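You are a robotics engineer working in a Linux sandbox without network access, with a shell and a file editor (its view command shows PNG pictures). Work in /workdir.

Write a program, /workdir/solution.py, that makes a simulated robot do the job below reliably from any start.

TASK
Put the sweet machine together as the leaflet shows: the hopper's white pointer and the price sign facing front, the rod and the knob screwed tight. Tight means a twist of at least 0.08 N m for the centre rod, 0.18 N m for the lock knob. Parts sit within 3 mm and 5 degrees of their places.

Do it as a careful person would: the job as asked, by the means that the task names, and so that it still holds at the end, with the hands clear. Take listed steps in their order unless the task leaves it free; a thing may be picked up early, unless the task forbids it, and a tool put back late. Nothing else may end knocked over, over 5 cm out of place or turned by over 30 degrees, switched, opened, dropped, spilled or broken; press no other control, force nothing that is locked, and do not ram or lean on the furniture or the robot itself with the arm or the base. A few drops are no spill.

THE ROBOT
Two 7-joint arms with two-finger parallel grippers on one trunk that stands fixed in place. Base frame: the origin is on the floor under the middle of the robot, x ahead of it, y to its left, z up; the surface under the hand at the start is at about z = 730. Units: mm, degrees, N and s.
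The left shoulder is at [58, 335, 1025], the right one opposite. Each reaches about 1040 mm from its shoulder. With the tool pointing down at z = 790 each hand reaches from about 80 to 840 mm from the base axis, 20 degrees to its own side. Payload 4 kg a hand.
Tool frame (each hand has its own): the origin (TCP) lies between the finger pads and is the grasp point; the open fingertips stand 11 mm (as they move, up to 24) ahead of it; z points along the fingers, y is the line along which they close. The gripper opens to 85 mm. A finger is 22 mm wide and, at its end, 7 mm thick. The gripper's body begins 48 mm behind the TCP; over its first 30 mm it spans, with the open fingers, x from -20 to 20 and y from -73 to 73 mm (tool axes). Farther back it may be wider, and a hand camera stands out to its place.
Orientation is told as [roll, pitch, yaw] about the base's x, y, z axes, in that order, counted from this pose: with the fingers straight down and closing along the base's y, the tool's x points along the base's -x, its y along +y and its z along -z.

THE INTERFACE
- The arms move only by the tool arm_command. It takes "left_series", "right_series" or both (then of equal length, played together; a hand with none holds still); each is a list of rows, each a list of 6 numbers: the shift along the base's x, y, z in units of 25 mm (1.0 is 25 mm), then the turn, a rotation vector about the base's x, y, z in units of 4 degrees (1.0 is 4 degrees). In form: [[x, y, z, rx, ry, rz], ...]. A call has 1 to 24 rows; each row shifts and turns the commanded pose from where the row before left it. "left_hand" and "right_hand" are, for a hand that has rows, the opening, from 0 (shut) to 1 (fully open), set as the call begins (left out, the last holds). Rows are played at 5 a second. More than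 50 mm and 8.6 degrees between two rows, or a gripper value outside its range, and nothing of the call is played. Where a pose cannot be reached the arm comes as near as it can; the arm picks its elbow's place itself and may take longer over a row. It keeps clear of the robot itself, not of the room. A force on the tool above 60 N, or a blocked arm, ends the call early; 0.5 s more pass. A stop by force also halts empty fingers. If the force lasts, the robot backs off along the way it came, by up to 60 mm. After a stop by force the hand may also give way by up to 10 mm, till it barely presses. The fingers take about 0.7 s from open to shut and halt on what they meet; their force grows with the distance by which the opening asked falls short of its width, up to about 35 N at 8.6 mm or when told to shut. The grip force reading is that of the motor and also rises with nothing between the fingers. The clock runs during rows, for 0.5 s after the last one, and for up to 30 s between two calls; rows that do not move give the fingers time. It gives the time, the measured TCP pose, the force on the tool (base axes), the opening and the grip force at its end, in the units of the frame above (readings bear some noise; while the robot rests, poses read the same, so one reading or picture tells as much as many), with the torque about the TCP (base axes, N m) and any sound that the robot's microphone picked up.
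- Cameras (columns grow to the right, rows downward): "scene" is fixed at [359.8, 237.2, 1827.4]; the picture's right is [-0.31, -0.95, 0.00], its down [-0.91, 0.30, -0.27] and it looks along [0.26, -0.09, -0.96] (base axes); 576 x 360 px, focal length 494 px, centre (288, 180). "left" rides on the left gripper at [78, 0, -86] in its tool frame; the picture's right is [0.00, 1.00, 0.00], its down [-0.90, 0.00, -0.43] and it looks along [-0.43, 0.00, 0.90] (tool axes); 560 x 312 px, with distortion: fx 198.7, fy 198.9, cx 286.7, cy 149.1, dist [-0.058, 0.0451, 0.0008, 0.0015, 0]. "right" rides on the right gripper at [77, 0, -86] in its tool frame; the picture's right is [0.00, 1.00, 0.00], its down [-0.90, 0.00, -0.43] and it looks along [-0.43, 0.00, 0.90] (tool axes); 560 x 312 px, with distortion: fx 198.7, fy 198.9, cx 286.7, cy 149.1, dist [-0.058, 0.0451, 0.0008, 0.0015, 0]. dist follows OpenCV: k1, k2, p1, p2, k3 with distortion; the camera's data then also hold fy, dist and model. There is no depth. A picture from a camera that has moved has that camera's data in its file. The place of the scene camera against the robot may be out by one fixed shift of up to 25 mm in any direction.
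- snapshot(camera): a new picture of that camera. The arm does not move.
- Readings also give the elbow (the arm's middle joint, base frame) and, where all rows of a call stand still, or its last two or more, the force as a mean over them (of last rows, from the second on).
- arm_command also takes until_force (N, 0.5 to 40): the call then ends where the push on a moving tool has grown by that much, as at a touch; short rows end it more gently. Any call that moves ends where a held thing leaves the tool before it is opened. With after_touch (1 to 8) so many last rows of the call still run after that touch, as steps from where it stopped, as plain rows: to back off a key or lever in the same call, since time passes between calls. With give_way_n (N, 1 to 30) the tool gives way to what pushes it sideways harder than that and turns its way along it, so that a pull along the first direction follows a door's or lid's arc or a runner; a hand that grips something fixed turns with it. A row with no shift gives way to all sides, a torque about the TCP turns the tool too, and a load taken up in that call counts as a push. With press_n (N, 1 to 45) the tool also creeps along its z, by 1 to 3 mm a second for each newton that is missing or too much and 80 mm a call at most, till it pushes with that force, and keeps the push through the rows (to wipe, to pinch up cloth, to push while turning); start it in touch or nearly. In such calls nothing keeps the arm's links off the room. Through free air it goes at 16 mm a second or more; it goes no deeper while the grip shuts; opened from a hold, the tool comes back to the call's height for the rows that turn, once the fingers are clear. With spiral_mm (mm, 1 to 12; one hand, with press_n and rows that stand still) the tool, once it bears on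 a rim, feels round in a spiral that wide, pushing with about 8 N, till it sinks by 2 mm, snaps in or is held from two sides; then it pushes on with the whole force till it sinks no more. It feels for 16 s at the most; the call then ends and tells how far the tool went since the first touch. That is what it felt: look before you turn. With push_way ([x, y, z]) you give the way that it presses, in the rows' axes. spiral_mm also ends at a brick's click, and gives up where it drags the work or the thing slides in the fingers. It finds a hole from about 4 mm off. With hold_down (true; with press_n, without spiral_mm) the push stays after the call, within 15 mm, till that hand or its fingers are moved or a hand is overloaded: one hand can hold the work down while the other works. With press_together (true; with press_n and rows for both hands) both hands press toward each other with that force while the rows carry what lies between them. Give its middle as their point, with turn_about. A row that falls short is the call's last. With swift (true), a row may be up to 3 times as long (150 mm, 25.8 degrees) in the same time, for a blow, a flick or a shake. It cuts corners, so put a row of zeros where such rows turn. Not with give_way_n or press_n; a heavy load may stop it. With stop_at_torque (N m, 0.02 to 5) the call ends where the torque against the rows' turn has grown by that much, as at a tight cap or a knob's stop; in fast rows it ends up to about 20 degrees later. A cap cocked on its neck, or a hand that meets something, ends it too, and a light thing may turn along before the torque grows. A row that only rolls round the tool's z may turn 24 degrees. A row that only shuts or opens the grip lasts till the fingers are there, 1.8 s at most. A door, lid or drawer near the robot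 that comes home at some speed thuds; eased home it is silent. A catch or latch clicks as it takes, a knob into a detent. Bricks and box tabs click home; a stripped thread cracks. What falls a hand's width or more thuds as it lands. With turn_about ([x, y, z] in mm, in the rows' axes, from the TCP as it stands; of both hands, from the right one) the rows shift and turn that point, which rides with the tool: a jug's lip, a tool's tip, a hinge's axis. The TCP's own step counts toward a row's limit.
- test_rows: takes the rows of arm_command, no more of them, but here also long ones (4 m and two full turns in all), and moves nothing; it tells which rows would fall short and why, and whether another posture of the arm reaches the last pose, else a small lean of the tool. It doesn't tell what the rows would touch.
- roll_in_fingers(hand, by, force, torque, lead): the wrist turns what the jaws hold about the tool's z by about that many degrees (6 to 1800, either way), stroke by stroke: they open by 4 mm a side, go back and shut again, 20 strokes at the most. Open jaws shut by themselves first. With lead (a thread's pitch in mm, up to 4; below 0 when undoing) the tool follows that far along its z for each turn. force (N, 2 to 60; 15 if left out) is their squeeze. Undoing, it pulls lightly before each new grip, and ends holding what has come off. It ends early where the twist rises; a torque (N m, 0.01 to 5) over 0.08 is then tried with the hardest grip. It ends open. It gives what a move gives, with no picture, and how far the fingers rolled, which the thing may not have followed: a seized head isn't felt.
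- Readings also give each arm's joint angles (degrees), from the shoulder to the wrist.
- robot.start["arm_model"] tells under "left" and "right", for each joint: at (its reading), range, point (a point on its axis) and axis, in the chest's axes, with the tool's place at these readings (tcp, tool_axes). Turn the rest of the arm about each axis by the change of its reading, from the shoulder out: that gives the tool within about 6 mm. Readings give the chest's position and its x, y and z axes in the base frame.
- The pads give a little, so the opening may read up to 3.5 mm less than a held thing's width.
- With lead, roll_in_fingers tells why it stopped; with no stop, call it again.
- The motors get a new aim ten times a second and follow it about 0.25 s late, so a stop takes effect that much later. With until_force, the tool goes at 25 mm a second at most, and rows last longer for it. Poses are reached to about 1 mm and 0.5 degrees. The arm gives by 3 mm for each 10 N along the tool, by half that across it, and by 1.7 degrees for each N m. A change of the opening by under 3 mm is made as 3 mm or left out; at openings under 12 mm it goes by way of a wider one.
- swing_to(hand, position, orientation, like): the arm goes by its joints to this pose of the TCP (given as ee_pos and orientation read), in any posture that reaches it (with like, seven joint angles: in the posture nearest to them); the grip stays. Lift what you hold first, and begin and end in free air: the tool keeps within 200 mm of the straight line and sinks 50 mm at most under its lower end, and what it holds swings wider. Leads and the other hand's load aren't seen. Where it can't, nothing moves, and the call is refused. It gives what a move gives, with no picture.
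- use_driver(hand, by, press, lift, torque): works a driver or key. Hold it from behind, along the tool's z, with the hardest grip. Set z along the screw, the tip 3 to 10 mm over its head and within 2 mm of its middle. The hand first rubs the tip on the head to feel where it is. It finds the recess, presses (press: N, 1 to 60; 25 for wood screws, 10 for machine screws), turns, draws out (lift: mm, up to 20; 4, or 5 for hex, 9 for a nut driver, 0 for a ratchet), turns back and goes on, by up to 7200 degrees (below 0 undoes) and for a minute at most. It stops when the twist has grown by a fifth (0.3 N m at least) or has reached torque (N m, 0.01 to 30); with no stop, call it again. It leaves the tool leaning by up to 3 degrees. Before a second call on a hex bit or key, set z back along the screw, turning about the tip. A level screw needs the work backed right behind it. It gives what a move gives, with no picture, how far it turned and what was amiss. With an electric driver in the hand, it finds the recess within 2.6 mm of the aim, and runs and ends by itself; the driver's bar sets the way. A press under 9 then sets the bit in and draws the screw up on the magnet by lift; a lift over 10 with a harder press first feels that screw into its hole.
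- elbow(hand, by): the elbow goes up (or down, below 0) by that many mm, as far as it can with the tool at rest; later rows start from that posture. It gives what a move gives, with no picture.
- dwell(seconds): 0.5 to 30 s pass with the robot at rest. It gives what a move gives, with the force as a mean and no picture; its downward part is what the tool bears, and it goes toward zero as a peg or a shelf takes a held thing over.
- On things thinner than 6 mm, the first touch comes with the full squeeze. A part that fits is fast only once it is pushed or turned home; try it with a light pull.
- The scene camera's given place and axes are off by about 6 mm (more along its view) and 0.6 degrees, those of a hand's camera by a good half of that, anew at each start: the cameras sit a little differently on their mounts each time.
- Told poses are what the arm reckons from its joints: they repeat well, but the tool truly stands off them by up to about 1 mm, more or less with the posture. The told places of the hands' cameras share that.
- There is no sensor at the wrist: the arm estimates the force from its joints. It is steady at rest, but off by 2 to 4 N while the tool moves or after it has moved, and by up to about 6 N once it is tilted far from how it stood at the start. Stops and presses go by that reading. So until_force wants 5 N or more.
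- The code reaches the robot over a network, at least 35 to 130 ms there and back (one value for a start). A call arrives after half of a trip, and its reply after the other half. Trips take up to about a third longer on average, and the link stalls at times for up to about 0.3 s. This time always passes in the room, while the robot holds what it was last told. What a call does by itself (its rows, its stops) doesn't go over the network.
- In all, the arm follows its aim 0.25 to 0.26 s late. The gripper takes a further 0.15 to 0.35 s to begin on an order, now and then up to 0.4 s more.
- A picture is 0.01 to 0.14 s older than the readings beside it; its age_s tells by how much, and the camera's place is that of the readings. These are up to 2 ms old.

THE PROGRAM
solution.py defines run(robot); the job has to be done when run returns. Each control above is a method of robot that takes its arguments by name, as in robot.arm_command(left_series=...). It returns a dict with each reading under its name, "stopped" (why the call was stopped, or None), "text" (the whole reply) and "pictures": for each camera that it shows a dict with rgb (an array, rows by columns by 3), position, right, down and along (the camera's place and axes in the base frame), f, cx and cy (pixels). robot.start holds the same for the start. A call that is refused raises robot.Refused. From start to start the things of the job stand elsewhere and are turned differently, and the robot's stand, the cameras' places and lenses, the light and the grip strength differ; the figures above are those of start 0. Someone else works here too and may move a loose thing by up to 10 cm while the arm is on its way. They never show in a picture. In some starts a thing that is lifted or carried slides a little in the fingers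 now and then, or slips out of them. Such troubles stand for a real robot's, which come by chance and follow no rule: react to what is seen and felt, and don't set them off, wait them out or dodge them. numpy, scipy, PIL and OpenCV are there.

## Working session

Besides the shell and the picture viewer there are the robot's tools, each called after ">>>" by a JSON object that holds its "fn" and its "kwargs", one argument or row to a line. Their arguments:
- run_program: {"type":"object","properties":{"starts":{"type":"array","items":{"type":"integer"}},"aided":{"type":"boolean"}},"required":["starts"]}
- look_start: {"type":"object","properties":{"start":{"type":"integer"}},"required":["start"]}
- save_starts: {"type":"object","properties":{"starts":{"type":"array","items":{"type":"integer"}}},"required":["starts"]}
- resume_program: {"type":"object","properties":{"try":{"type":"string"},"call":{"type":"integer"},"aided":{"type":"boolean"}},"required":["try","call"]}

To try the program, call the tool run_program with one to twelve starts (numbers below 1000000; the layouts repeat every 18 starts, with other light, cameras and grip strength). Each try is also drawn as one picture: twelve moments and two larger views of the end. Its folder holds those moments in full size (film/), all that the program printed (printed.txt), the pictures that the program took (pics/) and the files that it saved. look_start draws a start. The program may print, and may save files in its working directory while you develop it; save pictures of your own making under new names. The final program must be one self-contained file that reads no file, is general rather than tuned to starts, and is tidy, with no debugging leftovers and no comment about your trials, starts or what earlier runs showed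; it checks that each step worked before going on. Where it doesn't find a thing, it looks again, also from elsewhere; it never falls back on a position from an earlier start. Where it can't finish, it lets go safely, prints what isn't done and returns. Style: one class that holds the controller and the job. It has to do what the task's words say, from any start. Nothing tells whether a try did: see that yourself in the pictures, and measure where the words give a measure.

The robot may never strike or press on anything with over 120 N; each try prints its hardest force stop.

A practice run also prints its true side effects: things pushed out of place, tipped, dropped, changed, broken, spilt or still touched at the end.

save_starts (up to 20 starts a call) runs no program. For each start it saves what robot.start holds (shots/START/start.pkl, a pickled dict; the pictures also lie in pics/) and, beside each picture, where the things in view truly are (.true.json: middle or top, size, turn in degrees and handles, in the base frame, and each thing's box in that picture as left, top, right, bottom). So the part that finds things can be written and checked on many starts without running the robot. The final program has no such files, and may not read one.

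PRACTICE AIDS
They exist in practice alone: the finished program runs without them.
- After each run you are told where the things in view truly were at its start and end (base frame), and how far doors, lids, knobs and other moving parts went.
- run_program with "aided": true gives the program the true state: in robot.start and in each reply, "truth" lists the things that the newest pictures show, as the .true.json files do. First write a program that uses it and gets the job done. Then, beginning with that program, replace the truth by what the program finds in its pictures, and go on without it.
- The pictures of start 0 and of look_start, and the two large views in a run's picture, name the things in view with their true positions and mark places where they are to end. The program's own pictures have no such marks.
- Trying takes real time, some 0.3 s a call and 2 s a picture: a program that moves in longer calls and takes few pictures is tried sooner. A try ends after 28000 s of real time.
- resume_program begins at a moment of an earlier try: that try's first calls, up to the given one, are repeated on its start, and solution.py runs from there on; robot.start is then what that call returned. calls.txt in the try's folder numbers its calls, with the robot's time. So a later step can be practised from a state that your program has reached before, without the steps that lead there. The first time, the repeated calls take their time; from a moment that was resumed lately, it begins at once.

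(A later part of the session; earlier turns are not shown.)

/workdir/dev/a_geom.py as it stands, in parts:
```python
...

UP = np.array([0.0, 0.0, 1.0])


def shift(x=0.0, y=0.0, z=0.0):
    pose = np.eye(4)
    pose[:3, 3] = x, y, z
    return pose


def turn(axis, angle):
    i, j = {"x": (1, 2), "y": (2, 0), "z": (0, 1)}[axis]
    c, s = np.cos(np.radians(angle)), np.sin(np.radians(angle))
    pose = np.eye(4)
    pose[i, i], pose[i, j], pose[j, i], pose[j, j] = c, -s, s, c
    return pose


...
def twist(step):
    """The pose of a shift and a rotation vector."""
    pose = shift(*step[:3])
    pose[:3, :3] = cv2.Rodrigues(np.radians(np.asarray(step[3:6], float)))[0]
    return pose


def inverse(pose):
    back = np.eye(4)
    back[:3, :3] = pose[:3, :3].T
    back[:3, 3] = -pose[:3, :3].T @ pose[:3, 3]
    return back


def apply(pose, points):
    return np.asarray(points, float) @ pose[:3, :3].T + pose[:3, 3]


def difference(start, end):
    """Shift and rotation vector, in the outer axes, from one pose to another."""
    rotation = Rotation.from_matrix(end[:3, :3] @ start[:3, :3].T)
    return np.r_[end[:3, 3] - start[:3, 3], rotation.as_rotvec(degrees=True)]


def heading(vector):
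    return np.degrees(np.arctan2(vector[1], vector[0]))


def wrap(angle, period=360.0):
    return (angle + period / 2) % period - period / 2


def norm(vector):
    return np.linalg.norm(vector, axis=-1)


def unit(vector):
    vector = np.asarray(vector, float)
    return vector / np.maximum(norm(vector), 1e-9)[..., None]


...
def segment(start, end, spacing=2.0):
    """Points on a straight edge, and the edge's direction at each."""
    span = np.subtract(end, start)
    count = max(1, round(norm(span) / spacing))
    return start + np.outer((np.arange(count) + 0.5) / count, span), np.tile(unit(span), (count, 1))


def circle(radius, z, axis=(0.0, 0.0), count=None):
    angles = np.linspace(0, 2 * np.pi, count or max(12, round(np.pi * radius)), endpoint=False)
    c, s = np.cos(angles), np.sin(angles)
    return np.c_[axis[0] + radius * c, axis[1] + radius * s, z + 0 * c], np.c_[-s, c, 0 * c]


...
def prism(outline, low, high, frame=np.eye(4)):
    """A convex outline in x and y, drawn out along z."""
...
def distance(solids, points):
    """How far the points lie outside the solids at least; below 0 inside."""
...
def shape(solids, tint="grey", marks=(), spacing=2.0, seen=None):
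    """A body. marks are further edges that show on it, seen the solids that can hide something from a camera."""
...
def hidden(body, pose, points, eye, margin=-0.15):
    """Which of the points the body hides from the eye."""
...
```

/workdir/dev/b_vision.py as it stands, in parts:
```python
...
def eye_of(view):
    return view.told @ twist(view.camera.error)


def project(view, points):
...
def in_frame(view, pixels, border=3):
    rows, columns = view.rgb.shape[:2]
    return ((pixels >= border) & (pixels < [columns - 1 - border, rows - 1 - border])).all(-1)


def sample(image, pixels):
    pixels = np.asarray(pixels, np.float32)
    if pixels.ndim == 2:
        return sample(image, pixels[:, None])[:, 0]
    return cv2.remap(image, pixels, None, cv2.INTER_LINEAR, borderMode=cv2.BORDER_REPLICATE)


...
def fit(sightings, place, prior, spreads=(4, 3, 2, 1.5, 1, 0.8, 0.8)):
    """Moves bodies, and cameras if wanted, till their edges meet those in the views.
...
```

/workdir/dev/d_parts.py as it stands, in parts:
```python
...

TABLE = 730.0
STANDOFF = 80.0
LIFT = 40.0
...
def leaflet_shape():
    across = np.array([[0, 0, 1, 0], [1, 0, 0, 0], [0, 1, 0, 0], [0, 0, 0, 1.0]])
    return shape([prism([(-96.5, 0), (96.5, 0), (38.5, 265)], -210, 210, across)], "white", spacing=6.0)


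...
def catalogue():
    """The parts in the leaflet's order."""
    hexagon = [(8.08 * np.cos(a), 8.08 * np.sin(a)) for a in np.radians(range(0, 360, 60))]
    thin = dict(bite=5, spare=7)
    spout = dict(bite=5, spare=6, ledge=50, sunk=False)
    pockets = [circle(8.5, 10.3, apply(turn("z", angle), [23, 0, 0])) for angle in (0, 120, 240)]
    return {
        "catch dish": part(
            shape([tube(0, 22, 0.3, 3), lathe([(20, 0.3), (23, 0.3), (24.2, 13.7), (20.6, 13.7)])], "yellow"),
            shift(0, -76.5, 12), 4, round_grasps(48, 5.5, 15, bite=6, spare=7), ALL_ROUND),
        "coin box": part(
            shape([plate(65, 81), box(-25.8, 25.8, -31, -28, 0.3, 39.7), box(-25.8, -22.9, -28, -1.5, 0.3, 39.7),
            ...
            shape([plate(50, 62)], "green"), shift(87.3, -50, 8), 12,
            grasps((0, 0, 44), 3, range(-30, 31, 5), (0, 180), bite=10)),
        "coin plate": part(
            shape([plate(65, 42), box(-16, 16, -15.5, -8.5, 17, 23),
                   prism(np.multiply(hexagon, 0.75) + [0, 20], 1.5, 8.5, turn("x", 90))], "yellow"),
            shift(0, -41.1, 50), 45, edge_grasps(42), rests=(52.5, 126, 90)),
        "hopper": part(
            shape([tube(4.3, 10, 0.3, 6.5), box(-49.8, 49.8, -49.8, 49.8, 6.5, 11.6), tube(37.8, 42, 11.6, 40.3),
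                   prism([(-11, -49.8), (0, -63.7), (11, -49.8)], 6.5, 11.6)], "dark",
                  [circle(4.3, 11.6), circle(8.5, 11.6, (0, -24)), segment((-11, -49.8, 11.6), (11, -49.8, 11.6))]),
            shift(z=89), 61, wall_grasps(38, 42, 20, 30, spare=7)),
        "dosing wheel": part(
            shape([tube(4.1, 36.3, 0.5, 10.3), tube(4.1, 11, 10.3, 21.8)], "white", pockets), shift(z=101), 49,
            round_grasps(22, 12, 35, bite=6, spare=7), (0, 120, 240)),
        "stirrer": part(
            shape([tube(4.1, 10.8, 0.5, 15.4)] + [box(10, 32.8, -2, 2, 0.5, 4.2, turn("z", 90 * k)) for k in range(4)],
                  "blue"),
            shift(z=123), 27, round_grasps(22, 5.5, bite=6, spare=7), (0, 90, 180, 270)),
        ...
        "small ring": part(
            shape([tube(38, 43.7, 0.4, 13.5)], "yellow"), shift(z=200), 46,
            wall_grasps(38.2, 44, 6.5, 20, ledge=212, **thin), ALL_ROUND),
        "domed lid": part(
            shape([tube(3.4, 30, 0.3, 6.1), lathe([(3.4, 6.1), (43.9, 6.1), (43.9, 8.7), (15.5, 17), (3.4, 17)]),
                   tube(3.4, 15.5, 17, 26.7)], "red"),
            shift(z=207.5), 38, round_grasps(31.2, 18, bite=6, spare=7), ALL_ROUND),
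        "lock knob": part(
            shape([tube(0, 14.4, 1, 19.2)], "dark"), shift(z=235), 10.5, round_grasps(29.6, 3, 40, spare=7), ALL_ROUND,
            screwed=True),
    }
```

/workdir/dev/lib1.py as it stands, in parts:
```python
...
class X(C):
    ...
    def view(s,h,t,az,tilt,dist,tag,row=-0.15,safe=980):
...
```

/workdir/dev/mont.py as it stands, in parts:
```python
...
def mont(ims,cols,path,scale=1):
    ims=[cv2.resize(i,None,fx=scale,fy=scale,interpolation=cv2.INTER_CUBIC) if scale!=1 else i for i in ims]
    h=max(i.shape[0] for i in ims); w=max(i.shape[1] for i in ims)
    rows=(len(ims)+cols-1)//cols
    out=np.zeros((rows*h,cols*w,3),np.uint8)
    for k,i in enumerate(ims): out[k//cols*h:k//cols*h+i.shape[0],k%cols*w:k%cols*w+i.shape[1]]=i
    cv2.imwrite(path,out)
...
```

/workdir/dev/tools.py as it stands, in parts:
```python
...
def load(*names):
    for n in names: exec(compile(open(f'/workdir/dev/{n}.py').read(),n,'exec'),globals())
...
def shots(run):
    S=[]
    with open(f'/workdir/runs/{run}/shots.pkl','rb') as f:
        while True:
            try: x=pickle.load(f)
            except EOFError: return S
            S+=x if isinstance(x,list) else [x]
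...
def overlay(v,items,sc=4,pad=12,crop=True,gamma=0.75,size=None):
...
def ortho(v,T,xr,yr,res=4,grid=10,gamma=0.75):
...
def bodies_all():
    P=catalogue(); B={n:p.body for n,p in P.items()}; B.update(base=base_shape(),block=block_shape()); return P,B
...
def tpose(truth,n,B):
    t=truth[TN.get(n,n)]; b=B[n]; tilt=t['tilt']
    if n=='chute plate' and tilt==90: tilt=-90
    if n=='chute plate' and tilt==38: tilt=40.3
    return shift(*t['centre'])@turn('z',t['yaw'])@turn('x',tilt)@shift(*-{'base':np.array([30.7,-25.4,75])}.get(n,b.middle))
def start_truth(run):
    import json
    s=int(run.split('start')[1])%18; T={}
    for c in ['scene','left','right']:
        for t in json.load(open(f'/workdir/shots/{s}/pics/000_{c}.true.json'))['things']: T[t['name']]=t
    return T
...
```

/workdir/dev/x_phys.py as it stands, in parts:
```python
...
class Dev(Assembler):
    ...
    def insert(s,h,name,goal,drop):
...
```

```bash
cd /workdir; export OMP_NUM_THREADS=1; sed -i 's/shape(\[tube(0, 14.4, 1, 19.2)\], "dark")/shape([tube(0, 9, 0.3, 3), tube(0, 14.3, 3, 19.1)], "dark")/' dev/d_parts.py
python - <<'EOF'
s=open('dev/d_parts.py').read()
s=s.replace("TABLE = 730.0\n","")
open('dev/d_parts.py','w').write(s)
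s=open('dev/a_geom.py').read()
s=s.replace("UP = np.array([0.0, 0.0, 1.0])\n","UP = np.array([0.0, 0.0, 1.0])\nTABLE = 730.0\n")
open('dev/a_geom.py','w').write(s)
EOF
cat > dev/b2_search.py <<'EOF'


# ---------------------------------------------------------------- searching the table

CELL = 3.0
WORKTOP = np.array([[150.0, -750.0], [1140.0, 750.0]])


def tint_of(colours, tint, valid):
    """How well each colour agrees with the tint, given that most of the valid ones are the table's grey."""
    grey = np.median(colours[valid], 0) + 1
    balance = np.median(colours[valid] / (colours[valid].mean(-1, keepdims=True) + 1), 0) + 1e-3
    r, g, b = np.moveaxis(colours / balance / (colours.max(-1, keepdims=True) + 15), -1, 0)
    hues = dict(red=r - np.maximum(g, b), yellow=np.minimum(r, g) - b, blue=(b - r) * 0.6, green=g - np.maximum(r, b))
    if tint in hues:
        return np.clip((hues[tint] - 0.05) / 0.13, 0, 1)
    plain = np.clip((0.24 - np.max(list(hues.values()), 0)) / 0.1, 0, 1)
    light = np.where(valid, colours.mean(-1), grey.mean())
    ratio = (light + 1) / (cv2.medianBlur(light.astype(np.uint8), 51) + 1.0)
    shades = dict(dark=(0.85 - ratio) / 0.2, white=np.maximum(ratio - 1, light / 255 - 0.85) / 0.12)
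    return plain * np.clip(shades.get(tint, 1.0), 0, 1)


def shadow(sheet, solids, pose):
    """The cells of the sheet that the solids cover, as seen from its camera."""
    mask = np.zeros(sheet.size[::-1], np.uint8)
    for solid in solids:
        rays = apply(pose, solid.corners) - sheet.eye
        cells = (sheet.eye + rays * (TABLE - sheet.eye[2]) / np.minimum(rays[:, 2:], -5))[:, :2] - sheet.corner
        cv2.fillConvexPoly(mask, cv2.convexHull(np.int32(cells / CELL * 8)), 1, shift=3)
    return mask


def lay_out(view, area):
    """A sheet: the view laid on the table's plane, with its edges' directions as doubled angles."""
    size = tuple(np.int32((area[1] - area[0]) / CELL))
    sheet = Record(view=view, eye=eye_of(view)[:3, 3], corner=area[0] + CELL / 2, size=size, tints={})
    steps = [low + (np.arange(2 * count) + 0.5) * CELL / 2 for low, count in zip(area[0], size)]
    places = np.stack(np.meshgrid(*steps, [TABLE]), -1)[:, :, 0]
    pixels = project(view, places)
    colours = sample(view.smooth, pixels)
    dx, dy = (cv2.Sobel(np.sqrt(colours + 4), cv2.CV_32F, k, 1 - k, scale=2) for k in (1, 0))
    edges = np.dstack([(dy * dy - dx * dx).sum(2), -(2 * dx * dy).sum(2)]) / ((dx * dx + dy * dy).sum(2)[..., None] + 40)
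    sheet.edges, sheet.colours = (cv2.resize(image, size, interpolation=cv2.INTER_AREA) for image in (edges, colours))
    steepness = -unit(places[::2, ::2] - sheet.eye)[..., 2]
    free = cv2.dilate(shadow(sheet, view.gripper.seen, view.tool), np.ones((7, 7))) == 0
    sheet.weight = np.float32(np.clip((steepness - 0.5) / 0.3, 0, 1) * in_frame(view, pixels[::2, ::2]) * free)
    return sheet


def layer(sheets, evidence, height):
    """The sheets' mean evidence for a level plane at that height."""
    total = 0.0
    for sheet, image in zip(sheets, evidence):
        scale = (sheet.eye[2] - height) / (sheet.eye[2] - TABLE)
        foot = (sheet.eye[:2] - sheet.corner) / CELL
        if scale > 0.2:
            total = total + cv2.warpAffine(image, np.c_[np.eye(2) * scale, foot * (1 - scale)], sheet.size)
    return [np.ascontiguousarray(total[..., k] / (total[..., 3] + 0.4)) for k in range(3)]


def template(body, rest):
    """Level edges of the resting body, weighted by how often they show from above, and points within it."""
    points, tangents = apply(rest, body.points), body.tangents @ rest[:3, :3].T
    usable = np.flatnonzero((np.abs(tangents[:, 2]) < 0.92) & (points[:, 2] < TABLE + 135))
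    eyes = [(0, 0), (200, 0), (-200, 0), (0, 200), (0, -200)]
    weights = np.mean([~hidden(body, rest, points[usable], [*eye, TABLE + 430]) for eye in eyes], 0) ** 2
    chosen = usable[np.searchsorted(np.cumsum(weights), (np.arange(60) + 0.5) / 60 * weights.sum())]
    inside = np.random.default_rng(0).uniform(body.low, body.high, (4000, 3))
    inside = apply(rest, inside[distance(body.solids, inside) < 0])
    return points[chosen], tangents[chosen], inside[inside[:, 2] < points[chosen, 2].max()][:20]


def proposals(sheets, evidence, body, rests, period):
    """Poses at which the body's edges and tint match the sheets best, the best first."""
    found, layers = [], {}
    for rest in rests:
        points, tangents, inside = template(body, rest)
        radius = norm(points[:, :2]).max()
        pad = int(norm(np.vstack([points, inside])[:, :2]).max() / CELL) + 2
        span = period if abs(rest[2, 2]) > 0.99 else 360

        def shifted(point, channel):
            height = round((point[2] - TABLE) / 4) * 4 + TABLE
            if height not in layers:
                layers[height] = layer(sheets, evidence, height)
            column, row = np.int32(np.round(point[:2] / CELL))
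            image = layers[height][channel]
            return image[pad + row:len(image) - pad + row, pad + column:image.shape[1] - pad + column]

        for angle in np.linspace(0, span, int(np.ceil(np.radians(span) * radius / 5)), endpoint=False):
            turned = turn("z", angle)
            tinted = np.mean([shifted(point, 2) for point in apply(turned, inside)], 0)
            met = np.zeros_like(tinted)
            for point, tangent in zip(apply(turned, points), apply(turned, tangents)):
                doubled = 2 * np.radians(heading(tangent))
                for channel, share in enumerate((np.cos(doubled), np.sin(doubled))):
                    cv2.scaleAdd(shifted(point, channel), share / len(points), met, met)
            score = met * (0.25 + tinted)
            for _ in range(2):
                _, best, _, cell = cv2.minMaxLoc(score)
                found.append((best, shift(*(sheets[0].corner + np.add(cell, pad) * CELL)) @ turned @ rest))
                cv2.circle(score, cell, 5, 0, -1)
    kept = []
    for score, pose in sorted(found, key=lambda pair: -pair[0]):
        changes = [difference(other @ shift(*body.middle), pose @ shift(*body.middle)) for other in kept]
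        if len(kept) < 8 and all(norm(change[:3]) > 10 or norm(change[3:]) > 20 for change in changes):
            kept.append(pose)
    return kept


def moved(pose, body, step):
    """The pose, shifted and turned about the body's middle, in the outer axes."""
    middle = apply(pose, body.middle)
    return shift(*middle) @ twist(step) @ shift(*-middle) @ pose


def refine(views, body, pose, blockers, prior=(5, 5, 0.5, 0.5, 0.5, 8), spreads=(3, 2, 1.5, 1, 1, 0.8)):
    """The pose that fits the nearest views best, and the share of the body's edges that they show there."""
    middle = apply(pose, body.middle)
    views = [view for view in views if in_frame(view, project(view, middle), -2 * body.high[0] / 3)]
    views = sorted(views, key=lambda view: norm(view.told[:3, 3] - middle))[:5]
    step, share, _ = fit([(view, body, blockers) for view in views],
                         lambda step: [moved(pose, body, step)] * len(views), prior, spreads)
    return moved(pose, body, step), share


def search(sheets, body, rests, period, known, guesses=()):
    """The likeliest poses of the body, each with a score up to 1, leaving out what the known bodies explain."""
    evidence = []
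    for sheet in sheets:
        weight = sheet.weight.copy()
        for other, pose in known:
            weight[cv2.dilate(shadow(sheet, other.solids, pose), np.ones((3, 3))) > 0] = 0
        tinted = tint_of(sheet.colours, body.tint, sheet.weight > 0)
        evidence.append(np.float32(np.dstack([sheet.edges, tinted, np.ones_like(weight)]) * weight[..., None]))
    found = []
    for guess in [*guesses, *proposals(sheets, evidence, body, rests, period)]:
        pose, share = refine([sheet.view for sheet in sheets], body, guess, known)
        covered = sum(image[shadow(sheet, body.solids, pose) > 0].sum(0) for sheet, image in zip(sheets, evidence))
        found.append((share * (0.25 + covered[2] / (covered[3] + 1)) / 1.25, pose))
    return sorted(found, key=lambda pair: -pair[0])
EOF
cat > tmp/s1.py <<'EOF'
import sys,time; sys.path.insert(0,'dev'); import tools; tools.load('b2_search','c_grip','d_parts','e_plan'); from tools import *
P,B=bodies_all(); R=pickle.load(open('tmp/bundle.pkl','rb')); B['leaflet']=leaflet_shape()
for run in eval(sys.argv[1]):
    V,cams=views(run,only=('survey','start')); T=start_truth(run)
    t0=time.time()
    for h in('left','right'): cams[h].error=R[run]['cams'][h]
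    sheets=[lay_out(v,WORKTOP) for v in V]; known=[]; out=f'{run} lay {time.time()-t0:.1f}'
    for n in ['base','leaflet','block','hopper','domed lid','globe','large ring','small ring','dosing wheel','catch dish','stirrer','coin box','coin plate','chute plate','lock knob']:
        t0=time.time()
        rests=P[n].rests if n in P else [shift(z=730)]; period=360/len(P[n].turns) if n in P else 360
        if period<20: period=1
        F=search(sheets,B[n],rests,period,known); sc,pose=F[0]; known.append((B[n],pose))
        if n=='leaflet': out+=f'\n leaflet {pose[:2,3]} {heading(pose[:2,0]):.0f} {sc:.2f}'; continue
        tp=tpose(T,n,B); d=difference(tp@shift(*B[n].middle),pose@shift(*B[n].middle)); ang=wrap(d[5],period) if norm(d[3:5])<10 else norm(d[3:])
        other=max([s for s,p in F if norm(apply(p,B[n].middle)-apply(pose,B[n].middle))>15]+[0]); alt=max([s for s,p in F if norm(apply(p,B[n].middle)-apply(pose,B[n].middle))<15 and abs(wrap(norm(difference(p,pose)[3:]),period))>10]+[0])
        out+=f" | {n[-6:]} {sc:.2f}/{other:.2f}/{alt:.2f}"+(f" BAD {d[:3]} {ang:.0f}" if norm(d[:3])>3 or abs(ang)>4 else '')+(f' {time.time()-t0:.1f}s' if len(eval(sys.argv[1]))==1 else '')
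    print(out,flush=True)
EOF
python tmp/s1.py "RUNS16[:1]"
```

```text
016_start0 lay 1.2 | base 0.70/0.30/0.00 3.1s
 leaflet [499.41  79.15] -90 0.17 | block 0.59/0.32/0.37 1.7s | hopper 0.61/0.00/0.60 1.7s | ed lid 0.75/0.16/0.00 0.5s | globe 0.42/0.00/0.00 0.9s | e ring 0.66/0.38/0.00 0.6s | l ring 0.43/0.00/0.00 0.4s |  wheel 0.54/0.15/0.43 1.0s | h dish 0.09/0.07/0.00 BAD [640.36 224.33  -0.07] -0 0.4s | tirrer 0.13/0.13/0.00 BAD [ 135.36 -534.8    -0.22] -38 0.9s | in box 0.58/0.19/0.16 1.4s |  plate 0.16/0.10/0.16 BAD [339.18  39.28  -0.16] 38 1.6s |  plate 0.33/0.27/0.00 BAD [363.09 -68.23   4.28] 143 1.5s | k knob 0.15/0.13/0.00 BAD [488.97 339.08  -0.3 ] 0 0.5s
```

```bash
cd /workdir; export OMP_NUM_THREADS=1; cat > tmp/l.py <<'EOF'
import sys,time; sys.path.insert(0,'dev'); import tools; tools.load('c_grip','d_parts','e_plan'); from tools import *
P,B=bodies_all(); R=pickle.load(open('tmp/bundle.pkl','rb'))
ims=[]
for run,i in(('016_start0',5),('016_start9',5)):
    S=shots(run); t=[t for s in S for t in s['truth'] or [] if 'leaf' in t['name']][0]
    V,cams=views(run,only=('survey','start'))
    for h in('left','right'): cams[h].error=R[run]['cams'][h]
    T=shift(*t['centre'][:2],730)@turn('z',t['yaw'])@shift(0,-96.5)@turn('x',63)
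    ims.append(ortho(V[i],T,(-220,220),(-10,305),res=1.8,grid=40))
V,cams=views('016_start8',only=('hover price','over price','lifted coin plate','after price','cal'))
R8=R['016_start8']
for h in('left','right'): cams[h].error=R8['cams'][h]
sg=[]
for v in V:
    T=R8['poses']['price sign'] if v.tag=='cal' or v.tag.startswith('hover') else R8['poses']['base']@P['price sign'].seat
    e=unit(apply(inverse(T),v.told[:3,3])-[0,0,31])
    if abs(e[1])>.3 and in_frame(v,project(v,apply(T,[0,0,31]))): sg.append(ortho(v,T@turn('x',90),(-30,30),(-5,67),res=2.5,grid=0))
mont(ims,2,'tmp/m.png'); mont(sg[:10],10,'tmp/m1.png')
a=cv2.imread('tmp/m.png'); b=cv2.imread('tmp/m1.png'); mont([a],1,'tmp/m.png'); cv2.imwrite('tmp/m.png',np.vstack([a,np.pad(b,((0,0),(0,a.shape[1]-b.shape[1]),(0,0)))]))
EOF
python tmp/l.py
```

```text
(no output)
```

View /workdir/tmp/m.png

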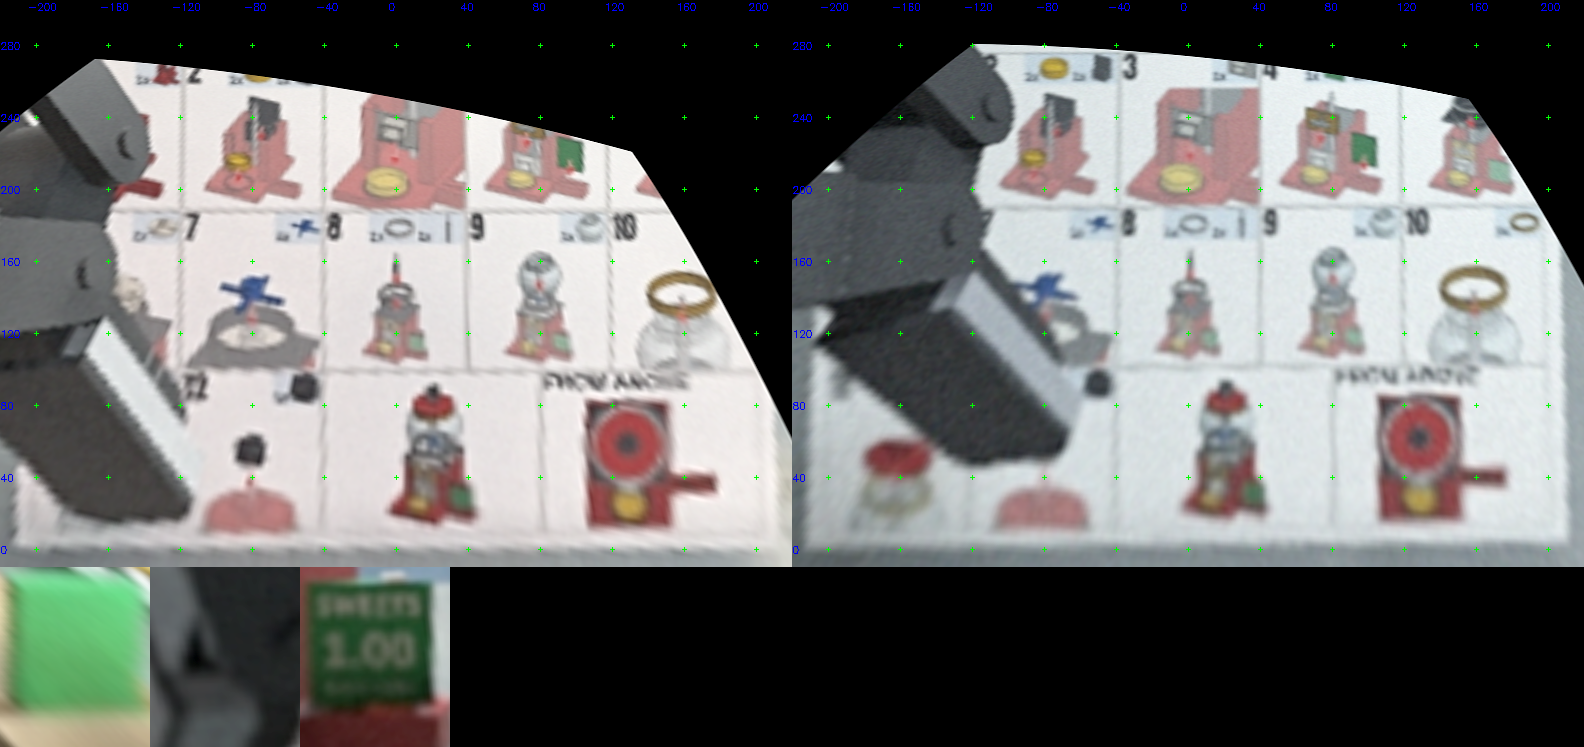

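```bash
cd /workdir; export OMP_NUM_THREADS=1; cat > tmp/ed.py <<'EOF'
def sub(path,a,b,cnt=1):
    s=open(path).read(); assert a in s,(path,a); open(path,'w').write(s.replace(a,b) if cnt==0 else s.replace(a,b,cnt))
def between(path,a,b,new):
    s=open(path).read(); i=s.index(a); j=s.index(b,i+1) if b else len(s); open(path,'w').write(s[:i]+new+s[j:])
EOF
python - <<'EOF'
import sys; sys.path.insert(0,'tmp'); from ed import *
sub('dev/d_parts.py','''    return shape([prism([(-96.5, 0), (96.5, 0), (38.5, 265)], -210, 210, across)], "white", spacing=6.0)''',
'''    sheet = shift(0, -96.5) @ turn("x", 63)
    rules = [[(-198, y, 0), (198, y, 0)] for y in (100, 189)] + [[(x, 100, 0), (x, 277, 0)] for x in (-119, -40, 40, 119)]
    return shape([prism([(-96.5, 0), (96.5, 0), (38.5, 265)], -210, 210, across)], spacing=6.0,
                 marks=[segment(*apply(sheet, ends), 6.0) for ends in rules])''')
f='dev/b2_search.py'
between(f,'def layer','def template','''def layer(sheets, evidence, height, pad):
    """The sheets' mean evidence for a level plane at that height, with a border of pad cells."""
    total = 0.0
    for sheet, image in zip(sheets, evidence):
        scale = max((sheet.eye[2] - height) / (sheet.eye[2] - TABLE), 0.01)
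        foot = (sheet.eye[:2] - sheet.corner) / CELL
        total = total + cv2.warpAffine(image, np.c_[np.eye(2) * scale, foot * (1 - scale) + pad],
                                       np.add(sheet.size, 2 * pad))
    return [np.ascontiguousarray(total[..., k] / (total[..., 3] + 0.4)) for k in range(3)]


''')
sub(f,'''    found, layers = [], {}
''','''    found, layers, pad = [], {}, int(norm(body.corners).max() / CELL) + 2
''')
sub(f,'''        pad = int(norm(np.vstack([points, inside])[:, :2]).max() / CELL) + 2
''','')
sub(f,'layer(sheets, evidence, height)\n','layer(sheets, evidence, height, pad)\n')
between(f,'            column, row = np.int32','        for angle in','''            column, row = np.int32(np.round(point[:2] / CELL)) + pad
            return layers[height][channel][row:row + sheets[0].size[1], column:column + sheets[0].size[0]]

''')
sub(f,'np.add(cell, pad) * CELL','np.multiply(cell, CELL)')
sub(f,'height = round((point[2] - TABLE) / 4) * 4 + TABLE','height = round((point[2] - TABLE) / 5) * 5 + TABLE')
sub(f,'points[:, 2] < TABLE + 135','points[:, 2] < TABLE + 175')
EOF
/usr/bin/time -v python tmp/s1.py "RUNS16[:1]" 2>&1 | egrep "016|leaf|Maxim"
```

```text
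(no output)
```

```bash
cd /workdir; export OMP_NUM_THREADS=1; echo "import resource; print('MB',resource.getrusage(0).ru_maxrss//1024)" >> tmp/s1.py; python tmp/s1.py "RUNS16[:1]"
```

```text
016_start0 lay 1.2 | base 0.70/0.30/0.00 3.5s
 leaflet [926.31 102.33] -83 0.47 | block 0.59/0.33/0.38 2.2s | hopper 0.61/0.00/0.60 2.1s | ed lid 0.74/0.00/0.00 0.5s | globe 0.42/0.00/0.00 0.9s | e ring 0.66/0.27/0.00 0.5s | l ring 0.42/0.00/0.00 0.5s |  wheel 0.54/0.15/0.43 1.0s | h dish 0.58/0.25/0.00 0.4s | tirrer 0.57/0.13/0.00 0.9s | in box 0.58/0.19/0.16 1.5s |  plate 0.84/0.00/0.84 BAD [-0.59 -0.09  0.14] 179 1.8s |  plate 0.49/0.29/0.34 1.6s | k knob 0.61/0.21/0.00 0.5s
MB 364
```

```bash
cd /workdir; export OMP_NUM_THREADS=1; python - <<'EOF'
import sys; sys.path.insert(0,'tmp'); from ed import *
f='dev/b2_search.py'
sub(f,'CELL = 3.0\n','')
sub(f,'cells / CELL * 8','cells / sheet.cell * 8')
sub(f,'def lay_out(view, area):','def lay_out(view, area, cell):')
sub(f,'(area[1] - area[0]) / CELL))','(area[1] - area[0]) / cell))')
sub(f,'corner=area[0] + CELL / 2, size=size, tints={})','corner=area[0] + cell / 2, cell=cell, size=size)')
sub(f,'+ 0.5) * CELL / 2 for','+ 0.5) * cell / 2 for')
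sub(f,'''    places = np.stack(np.meshgrid(*steps, [TABLE]), -1)[:, :, 0]
    pixels = project(view, places)
    colours = sample(view.smooth, pixels)
''','''    places = np.stack(np.meshgrid(*steps, [TABLE]), -1)[:, :, 0]
    pixels = np.array([np.float32(project(view, row)) for row in np.array_split(places.reshape(-1, 3), 4)])
    pixels = pixels.reshape(*places.shape[:2], 2)
    colours = sample(view.smooth, pixels)
''')
sub(f,'sheet.corner) / CELL\n','sheet.corner) / sheet.cell\n')
sub(f,'''    found, layers, pad = [], {}, int(norm(body.corners).max() / CELL) + 2
''','''    cell, (columns, rows) = sheets[0].cell, sheets[0].size
    found, layers, pad = [], {}, int(norm(body.high - body.low) / cell)
''')
between(f,'        def shifted','        for angle in','''        def shifted(point, channel):
            column, row, level = np.int32(np.round((point - TABLE * UP) / [cell, cell, 1.7 * cell])) + [pad, pad, 0]
            if level not in layers:
                layers[level] = layer(sheets, evidence, TABLE + level * 1.7 * cell, pad)
            return layers[level][channel][row:row + rows, column:column + columns]

''')
sub(f,'* radius / 5))','* radius / cell / 1.7))')
sub(f,'''                _, best, _, cell = cv2.minMaxLoc(score)
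                found.append((best, shift(*(sheets[0].corner + np.multiply(cell, CELL))) @ turned @ rest))
                cv2.circle(score, cell, 5, 0, -1)''','''                _, best, _, peak = cv2.minMaxLoc(score)
                found.append((best, shift(*(sheets[0].corner + np.multiply(peak, cell))) @ turned @ rest))
                cv2.circle(score, peak, 5, 0, -1)''')
sub(f,'''    found, layers, pad = [], {}, int(norm(body.high - body.low) / cell)
    for rest in rests:
        points, tangents, inside = template(body, rest)
        radius = norm(points[:, :2]).max()
''','''    found = []
    for rest in rests:
        points, tangents, inside = template(body, rest)
        radius = norm(np.vstack([points, inside])[:, :2]).max()
        layers, pad = {}, int(radius / cell) + 2
''')
d='dev/d_parts.py'
sub(d,'''[circle(4.3, 11.6), circle(8.5, 11.6, (0, -24)), segment((-11, -49.8, 11.6), (11, -49.8, 11.6))]),''','''[circle(4.3, 11.6), circle(8.5, 11.6, (0, -24))]
                  + [segment(a, b, 0.6) for a, b in itertools.combinations(np.c_[pointer, [11.6] * 3], 2)]),''')
sub(d,"prism([(-11, -49.8), (0, -63.7), (11, -49.8)], 6.5, 11.6)","prism(pointer, 6.5, 11.6)")
sub(d,"    thin = dict(","    pointer = [(-11, -49.8), (0, -63.7), (11, -49.8)]\n    thin = dict(")
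t='tmp/s1.py'
sub(t,"sheets=[lay_out(v,WORKTOP) for v in V]; known","sheets=[lay_out(v,WORKTOP,6.) for v in V]; known")
sub(t,"        rests=P[n]","        if n=='block': sheets=None; sheets=[lay_out(v,WORKTOP,3.) for v in V]\n        rests=P[n]")
sub(t,"+f' {time.time()-t0:.1f}s'","") if 0 else 0
EOF
(python tmp/s1.py "RUNS16[:6]" > tmp/a.txt &  python tmp/s1.py "RUNS16[6:]" > tmp/b.txt; wait); cat tmp/a.txt tmp/b.txt
```

```text
016_start0 lay 0.3 | base 0.68/0.29/0.19
 leaflet [926.32 102.27] -83 0.47 | block 0.59/0.33/0.36 | hopper 0.61/0.00/0.58 | ed lid 0.74/0.00/0.00 | globe 0.42/0.00/0.00 | e ring 0.66/0.27/0.00 | l ring 0.42/0.00/0.00 |  wheel 0.54/0.16/0.43 | h dish 0.58/0.25/0.00 | tirrer 0.57/0.13/0.00 | in box 0.58/0.25/0.25 |  plate 0.84/0.00/0.84 BAD [-0.59 -0.09  0.14] 179 |  plate 0.49/0.27/0.34 | k knob 0.61/0.21/0.00
016_start2 lay 0.3 | base 0.63/0.30/0.18
 leaflet [815.94  -1.17] -89 0.35 | block 0.54/0.38/0.35 | hopper 0.64/0.26/0.57 | ed lid 0.83/0.25/0.00 | globe 0.24/0.00/0.00 | e ring 0.58/0.25/0.00 | l ring 0.44/0.00/0.00 |  wheel 0.61/0.15/0.48 | h dish 0.59/0.28/0.00 | tirrer 0.55/0.17/0.00 | in box 0.37/0.17/0.14 |  plate 0.83/0.36/0.82 |  plate 0.43/0.23/0.00 | k knob 0.65/0.16/0.00
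016_start3 lay 0.3 | base 0.64/0.40/0.22
 leaflet [997.34 -16.15] -99 0.46 | block 0.54/0.32/0.36 | hopper 0.58/0.16/0.53 | ed lid 0.79/0.23/0.00 | globe 0.18/0.00/0.00 | e ring 0.63/0.27/0.00 | l ring 0.40/0.00/0.00 |  wheel 0.60/0.18/0.47 | h dish 0.67/0.20/0.00 | tirrer 0.52/0.14/0.00 | in box 0.56/0.19/0.18 |  plate 0.70/0.20/0.70 |  plate 0.46/0.25/0.00 | k knob 0.64/0.26/0.00
016_start4 lay 0.3 | base 0.61/0.36/0.21
 leaflet [ 839.4  -191.47] -86 0.41 | block 0.51/0.33/0.33 | hopper 0.59/0.00/0.56 | ed lid 0.87/0.17/0.00 | globe 0.26/0.00/0.00 | e ring 0.65/0.26/0.00 | l ring 0.39/0.07/0.00 |  wheel 0.63/0.17/0.50 | h dish 0.68/0.19/0.00 | tirrer 0.49/0.18/0.00 | in box 0.30/0.14/0.11 |  plate 0.74/0.33/0.74 |  plate 0.75/0.35/0.62 | k knob 0.73/0.14/0.00
016_start5 lay 0.3 | base 0.61/0.35/0.00
 leaflet [936.92   0.75] -79 0.50 | block 0.51/0.29/0.31 | hopper 0.66/0.26/0.61 | ed lid 0.84/0.26/0.00 | globe 0.31/0.00/0.00 | e ring 0.58/0.27/0.00 | l ring 0.45/0.00/0.00 |  wheel 0.63/0.18/0.50 | h dish 0.69/0.23/0.00 | tirrer 0.54/0.12/0.00 | in box 0.53/0.30/0.00 |  plate 0.66/0.00/0.66 |  plate 0.43/0.33/0.00 | k knob 0.62/0.18/0.00
016_start7 lay 0.2 | base 0.62/0.36/0.20
 leaflet [804.57 -48.7 ] -91 0.41 | block 0.43/0.30/0.27 | hopper 0.67/0.00/0.59 | ed lid 0.78/0.22/0.00 | globe 0.27/0.00/0.00 | e ring 0.62/0.31/0.00 | l ring 0.44/0.00/0.00 |  wheel 0.55/0.15/0.45 | h dish 0.69/0.20/0.00 | tirrer 0.56/0.17/0.00 | in box 0.46/0.19/0.21 |  plate 0.67/0.00/0.67 |  plate 0.46/0.32/0.00 | k knob 0.70/0.19/0.00
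MB 266
016_start8 lay 0.3 | base 0.60/0.28/0.00
 leaflet [ 827.02 -167.04] -85 0.44 | block 0.43/0.28/0.27 | hopper 0.61/0.23/0.57 | ed lid 0.82/0.17/0.00 | globe 0.29/0.00/0.00 | e ring 0.50/0.21/0.00 | l ring 0.41/0.00/0.00 |  wheel 0.58/0.17/0.47 | h dish 0.60/0.15/0.00 | tirrer 0.51/0.14/0.00 | in box 0.42/0.21/0.19 |  plate 0.57/0.21/0.55 BAD [0.62 0.25 0.34] 180 |  plate 0.44/0.44/0.00 BAD [ 400.86 1090.94   -0.94] -127 | k knob 0.71/0.16/0.00
016_start9 lay 0.3 | base 0.61/0.31/0.00
 leaflet [889.11 144.46] -88 0.44 | block 0.51/0.30/0.34 | hopper 0.57/0.00/0.56 | ed lid 0.83/0.25/0.00 | globe 0.19/0.09/0.00 | e ring 0.58/0.28/0.00 | l ring 0.42/0.00/0.00 |  wheel 0.63/0.15/0.49 | h dish 0.67/0.23/0.00 | tirrer 0.43/0.17/0.00 | in box 0.56/0.20/0.00 |  plate 0.56/0.35/0.56 BAD [-0.29  1.35  0.76] 180 |  plate 0.24/0.23/0.00 BAD [ 391.38 -207.92    4.12] 179 | k knob 0.66/0.13/0.00
016_start11 lay 0.3 | base 0.61/0.29/0.17
 leaflet [748.25 -94.72] -84 0.38 | block 0.44/0.36/0.31 | hopper 0.56/0.23/0.49 | ed lid 0.82/0.31/0.00 | globe 0.21/0.20/0.00 BAD [-135.37  -43.08    0.51] 0 | e ring 0.65/0.00/0.00 | l ring 0.13/0.10/0.00 BAD [194.06 610.49  -0.17] -0 |  wheel 0.58/0.20/0.46 | h dish 0.67/0.24/0.00 | tirrer 0.50/0.18/0.00 | in box 0.52/0.16/0.00 |  plate 0.82/0.33/0.82 BAD [-0.32 -0.58  0.08] 180 |  plate 0.27/0.25/0.26 BAD [-83.84 657.31   3.97] 153 | k knob 0.72/0.12/0.00
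016_start13 lay 0.3 | base 0.60/0.26/0.18
 leaflet [871.22 -98.95] -86 0.40 | block 0.41/0.25/0.27 | hopper 0.59/0.25/0.53 | ed lid 0.70/0.20/0.00 | globe 0.27/0.00/0.00 | e ring 0.62/0.27/0.00 | l ring 0.41/0.00/0.00 |  wheel 0.58/0.16/0.46 | h dish 0.62/0.13/0.00 | tirrer 0.48/0.12/0.00 | in box 0.46/0.17/0.20 |  plate 0.70/0.25/0.68 BAD [ 0.59 -0.4   0.28] 179 |  plate 0.48/0.43/0.00 BAD [-313.3   458.89    4.14] 168 | k knob 0.64/0.15/0.00
016_start16 lay 0.3 | base 0.61/0.31/0.18
 leaflet [883.97 -19.74] -90 0.43 | block 0.49/0.30/0.27 | hopper 0.65/0.00/0.56 | ed lid 0.80/0.20/0.00 | globe 0.27/0.00/0.00 | e ring 0.64/0.33/0.00 | l ring 0.41/0.09/0.00 |  wheel 0.60/0.14/0.48 | h dish 0.65/0.20/0.00 | tirrer 0.47/0.15/0.00 | in box 0.31/0.19/0.25 |  plate 0.71/0.29/0.71 BAD [-0.49 -0.36  0.19] 180 |  plate 0.70/0.32/0.49 | k knob 0.70/0.13/0.00
016_start17 lay 0.2 | base 0.67/0.24/0.21
 leaflet [734.81 -15.08] -92 0.45 | block 0.53/0.30/0.34 | hopper 0.66/0.00/0.59 | ed lid 0.86/0.38/0.00 | globe 0.33/0.00/0.00 | e ring 0.62/0.25/0.00 | l ring 0.48/0.00/0.00 |  wheel 0.59/0.16/0.47 | h dish 0.63/0.16/0.00 | tirrer 0.63/0.16/0.00 | in box 0.49/0.16/0.18 |  plate 0.68/0.33/0.68 |  plate 0.70/0.30/0.39 | k knob 0.75/0.17/0.00
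MB 268
```

```bash
cd /workdir; export OMP_NUM_THREADS=1; python - <<'EOF'
import sys; sys.path.insert(0,'tmp'); from ed import *
f='dev/b2_search.py'
between(f,'    kept = []\n','def moved','''    kept = []
    for score, pose in sorted(found, key=lambda pair: -pair[0]):
        changes = [difference(other @ shift(*body.middle), pose @ shift(*body.middle)) for other in kept]
        near = [change for change in changes if norm(change[:3]) < 25]
        if len(near) < 5 and all(norm(change[:3]) > 10 or norm(change[3:]) > 20 for change in near):
            kept.append(pose)
        if len(kept) == 14 or score < 0.4 * max(found, key=lambda pair: pair[0])[0]:
            break
    return kept


''')
between(f,'def search','','''def widened(mask, cells):
    return cv2.dilate(mask, np.ones((2 * cells + 1, 2 * cells + 1))) > 0


def search(sheets, body, rests, period, known, guesses=()):
    """The likeliest poses of the body, each with a score up to 1, leaving out what the known bodies explain."""
    evidence = []
    for sheet in sheets:
        weight = sheet.weight.copy()
        for other, pose in known:
            weight[widened(shadow(sheet, other.solids, pose), 1)] = 0
        tinted = tint_of(sheet.colours, body.tint, sheet.weight > 0)
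        evidence.append(np.float32(np.dstack([sheet.edges, tinted, np.ones_like(weight)]) * weight[..., None]))
    found = []
    for guess in [*guesses, *proposals(sheets, evidence, body, rests, period)]:
        pose, share = refine([sheet.view for sheet in sheets], body, guess, known)
        within, around = np.zeros(4), np.zeros(2)
        for sheet, image in zip(sheets, evidence):
            mask = shadow(sheet, body.solids, pose)
            band = image[widened(mask, 7) & ~widened(mask, 2)]
            within += image[mask > 0].sum(0)
            around += norm(band[:, :2]).sum(), band[:, 3].sum()
        plain = np.clip(1.15 - 2.5 * around[0] / (around[1] + 1), 0.2, 1)
        found.append((share * plain * (0.2 + 0.8 * within[2] / (within[3] + 1)), pose))
    return sorted(found, key=lambda pair: -pair[0])
''')
sub(f,'free = cv2.dilate(shadow(sheet, view.gripper.seen, view.tool), np.ones((7, 7))) == 0','free = ~widened(shadow(sheet, view.gripper.seen, view.tool), 3)')
t='tmp/s1.py'
sub(t,"'globe','large ring','small ring','dosing wheel','catch dish','stirrer','coin box','coin plate','chute plate','lock knob'","'dosing wheel','catch dish','stirrer','lock knob','small ring','large ring','coin plate','coin box','globe','chute plate'")
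sub(t,"out+=f'\\n leaflet {pose[:2,3]} {heading(pose[:2,0]):.0f} {sc:.2f}'","out+=f' leaflet {sc:.2f}/{max([s for s,p in F if norm(p[:3,3]-pose[:3,3])>25]+[0]):.2f}'")
sub(t,'''f" | {n[-6:]} {sc:.2f}/{other:.2f}/{alt:.2f}"''','''f" |{n.split()[-1][:4] if n[-4:] not in('ring','late') else n[:5]} {sc*100:.0f}/{other*100:.0f}/{alt*100:.0f}"''')
sub(t,"if norm(d[:3])>3 or abs(ang)>4","if norm(d[:3])>3 or abs(ang)>4 and n!='coin plate'")
sub(t,"out=f'{run} lay {time.time()-t0:.1f}'","out=run[9:]")
EOF
(python tmp/s1.py "RUNS16[:6]" > tmp/a.txt &  python tmp/s1.py "RUNS16[6:]" > tmp/b.txt; wait); cat tmp/a.txt tmp/b.txt
```

```text
0 |base 50/9/0 leaflet 0.30/0.17 |bloc 53/30/33 |hopp 53/0/50 |lid 73/0/0 |whee 54/8/42 |dish 53/14/0 |stir 57/12/0 |knob 44/7/0 |small 41/0/0 |large 65/0/0 |coin  78/0/77 |box 52/20/0 |glob 42/0/0 |chute 41/26/32
2 |base 42/0/0 leaflet 0.28/0.18 |bloc 48/30/30 |hopp 63/21/55 |lid 83/25/0 |whee 61/7/48 |dish 47/18/0 |stir 55/13/0 |knob 65/7/0 |small 44/0/0 |large 57/0/0 |coin  72/0/72 |box 35/11/13 |glob 24/0/0 |chute 36/29/0
3 |base 50/20/14 leaflet 0.38/0.22 |bloc 50/29/33 |hopp 57/23/52 |lid 74/22/0 |whee 60/12/47 |dish 67/15/0 |stir 52/11/0 |knob 64/8/0 |small 40/0/0 |large 62/0/0 |coin  70/0/70 |box 52/16/0 |glob 18/0/0 |chute 43/22/25
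4 |base 44/15/0 leaflet 0.33/0.22 |bloc 44/23/28 |hopp 59/0/56 |lid 87/11/0 |whee 63/10/50 |dish 68/16/0 |stir 49/16/0 |knob 73/10/0 |small 39/4/0 |large 65/0/0 |coin  74/0/74 |box 28/12/9 |glob 26/0/0 |chute 73/29/61
5 |base 40/10/0 leaflet 0.40/0.21 |bloc 42/23/26 |hopp 66/41/59 |lid 84/26/0 |whee 63/14/50 |dish 69/19/0 |stir 54/0/0 |knob 62/9/0 |small 45/0/0 |large 58/0/0 |coin  65/0/65 |box 48/23/0 |glob 31/0/0 |chute 43/29/30
7 |base 44/7/0 leaflet 0.31/0.25 |bloc 38/23/23 |hopp 64/0/57 |lid 78/8/0 |whee 55/11/45 |dish 69/3/0 |stir 56/10/0 |knob 70/13/0 |small 43/0/0 |large 60/0/0 |coin  37/0/37 |box 42/15/17 |glob 27/0/0 |chute 40/29/0
MB 266
8 |base 43/7/0 leaflet 0.34/0.16 |bloc 38/23/24 |hopp 55/0/51 |lid 82/6/0 |whee 58/6/47 |dish 60/4/0 |stir 51/14/0 |knob 71/19/0 |small 39/0/0 |large 45/0/0 |coin  36/0/35 |box 41/12/17 |glob 29/0/0 |chute 38/38/0 BAD [ 400.86 1090.94   -0.94] -127
9 |base 37/11/0 leaflet 0.36/0.16 |bloc 51/24/34 |hopp 55/0/52 |lid 83/23/0 |whee 63/11/49 |dish 67/11/0 |stir 43/12/0 |knob 66/9/0 |small 40/0/0 |large 54/0/0 |coin  26/20/25 |box 51/12/0 |glob 19/8/0 |chute 42/28/0
11 |base 47/11/0 leaflet 0.29/0.14 |bloc 36/26/26 |hopp 50/0/42 |lid 82/11/0 |whee 58/6/46 |dish 67/18/0 |stir 50/16/0 |knob 72/11/0 |small 35/0/0 |large 62/0/0 |coin  82/0/82 |box 45/12/0 |glob 20/0/0 |chute 37/17/0 BAD [ 449.38 1242.71   -0.97] -21
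13 |base 53/13/0 leaflet 0.33/0.19 |bloc 34/18/23 |hopp 55/30/49 |lid 70/11/0 |whee 56/0/45 |dish 62/8/0 |stir 48/11/0 |knob 64/10/0 |small 41/0/0 |large 60/0/0 |coin  49/0/48 |box 45/10/0 |glob 27/0/0 |chute 41/38/0 BAD [-313.3   458.89    4.14] 168
16 |base 49/20/0 leaflet 0.33/0.18 |bloc 45/26/25 |hopp 64/0/55 |lid 80/10/0 |whee 60/0/48 |dish 64/16/0 |stir 47/12/0 |knob 70/11/0 |small 41/5/0 |large 63/0/0 |coin  71/0/71 |box 29/7/22 |glob 27/0/0 |chute 65/27/43
17 |base 46/8/0 leaflet 0.37/0.20 |bloc 48/27/32 |hopp 61/18/54 |lid 85/15/0 |whee 59/8/47 |dish 63/5/0 |stir 63/15/0 |knob 75/14/0 |small 42/0/0 |large 60/0/0 |coin  65/0/65 |box 43/14/0 |glob 33/0/0 |chute 69/25/37
MB 270
```

```bash
cd /workdir; export OMP_NUM_THREADS=1; cat > tmp/s2.py <<'EOF'
import sys,time; sys.path.insert(0,'dev'); import tools; tools.load('b2_search','c_grip','d_parts','e_plan'); from tools import *
P,B=bodies_all(); R=pickle.load(open('tmp/bundle.pkl','rb')); n='chute plate'; ims=[]
for run,off in(('016_start8',(400.86,1090.94)),('016_start11',(449,1242)),('016_start13',(-313,459))):
    V,cams=views(run,only=('survey','start','hover chute')); T=start_truth(run)
    for h in('left','right'): cams[h].error=R[run]['cams'][h]
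    tp=tpose(T,n,B); p,sh=refine(V[:12],B[n],tp,[],prior=(5,5,2,3,3,8)); print(run,T[n]['centre'],T[n]['tilt'],sh,difference(tp,p),apply(p,B[n].middle)[2],apply(P[n].rests[0],B[n].middle)[2])
    for q in(p,shift(*off)@tp):
        c=apply(q,B[n].middle); vs=sorted([v for v in V if in_frame(v,project(v,c),20)],key=lambda v:norm(v.told[:3,3]-c))
        for v in (vs+vs)[:3 if q is p else 2]: ims.append(overlay(v,[(B[n],q,())],size=330,pad=8 if q is p else 40))
mont(ims,5,'tmp/m.png')
EOF
python tmp/s2.py
```

```text
016_start8 [355.0, -388.0, 739.0] 38 0.4406220557390281 [ 0.73  0.02  0.24  1.24 -0.87  0.32] 738.7169463089836 738.2233579261068
016_start11 [319.0, -539.0, 739.0] 38 0.5136889771700358 [ 0.59  0.38 -0.28  0.56  0.86  0.36] 739.027408344594 738.2233579261068
016_start13 [648.0, -337.0, 739.0] 38 0.369616203926717 [ 1.16 -0.76 -1.57 -0.36  0.41 -0.22] 737.506306084495 738.2233579261068
```

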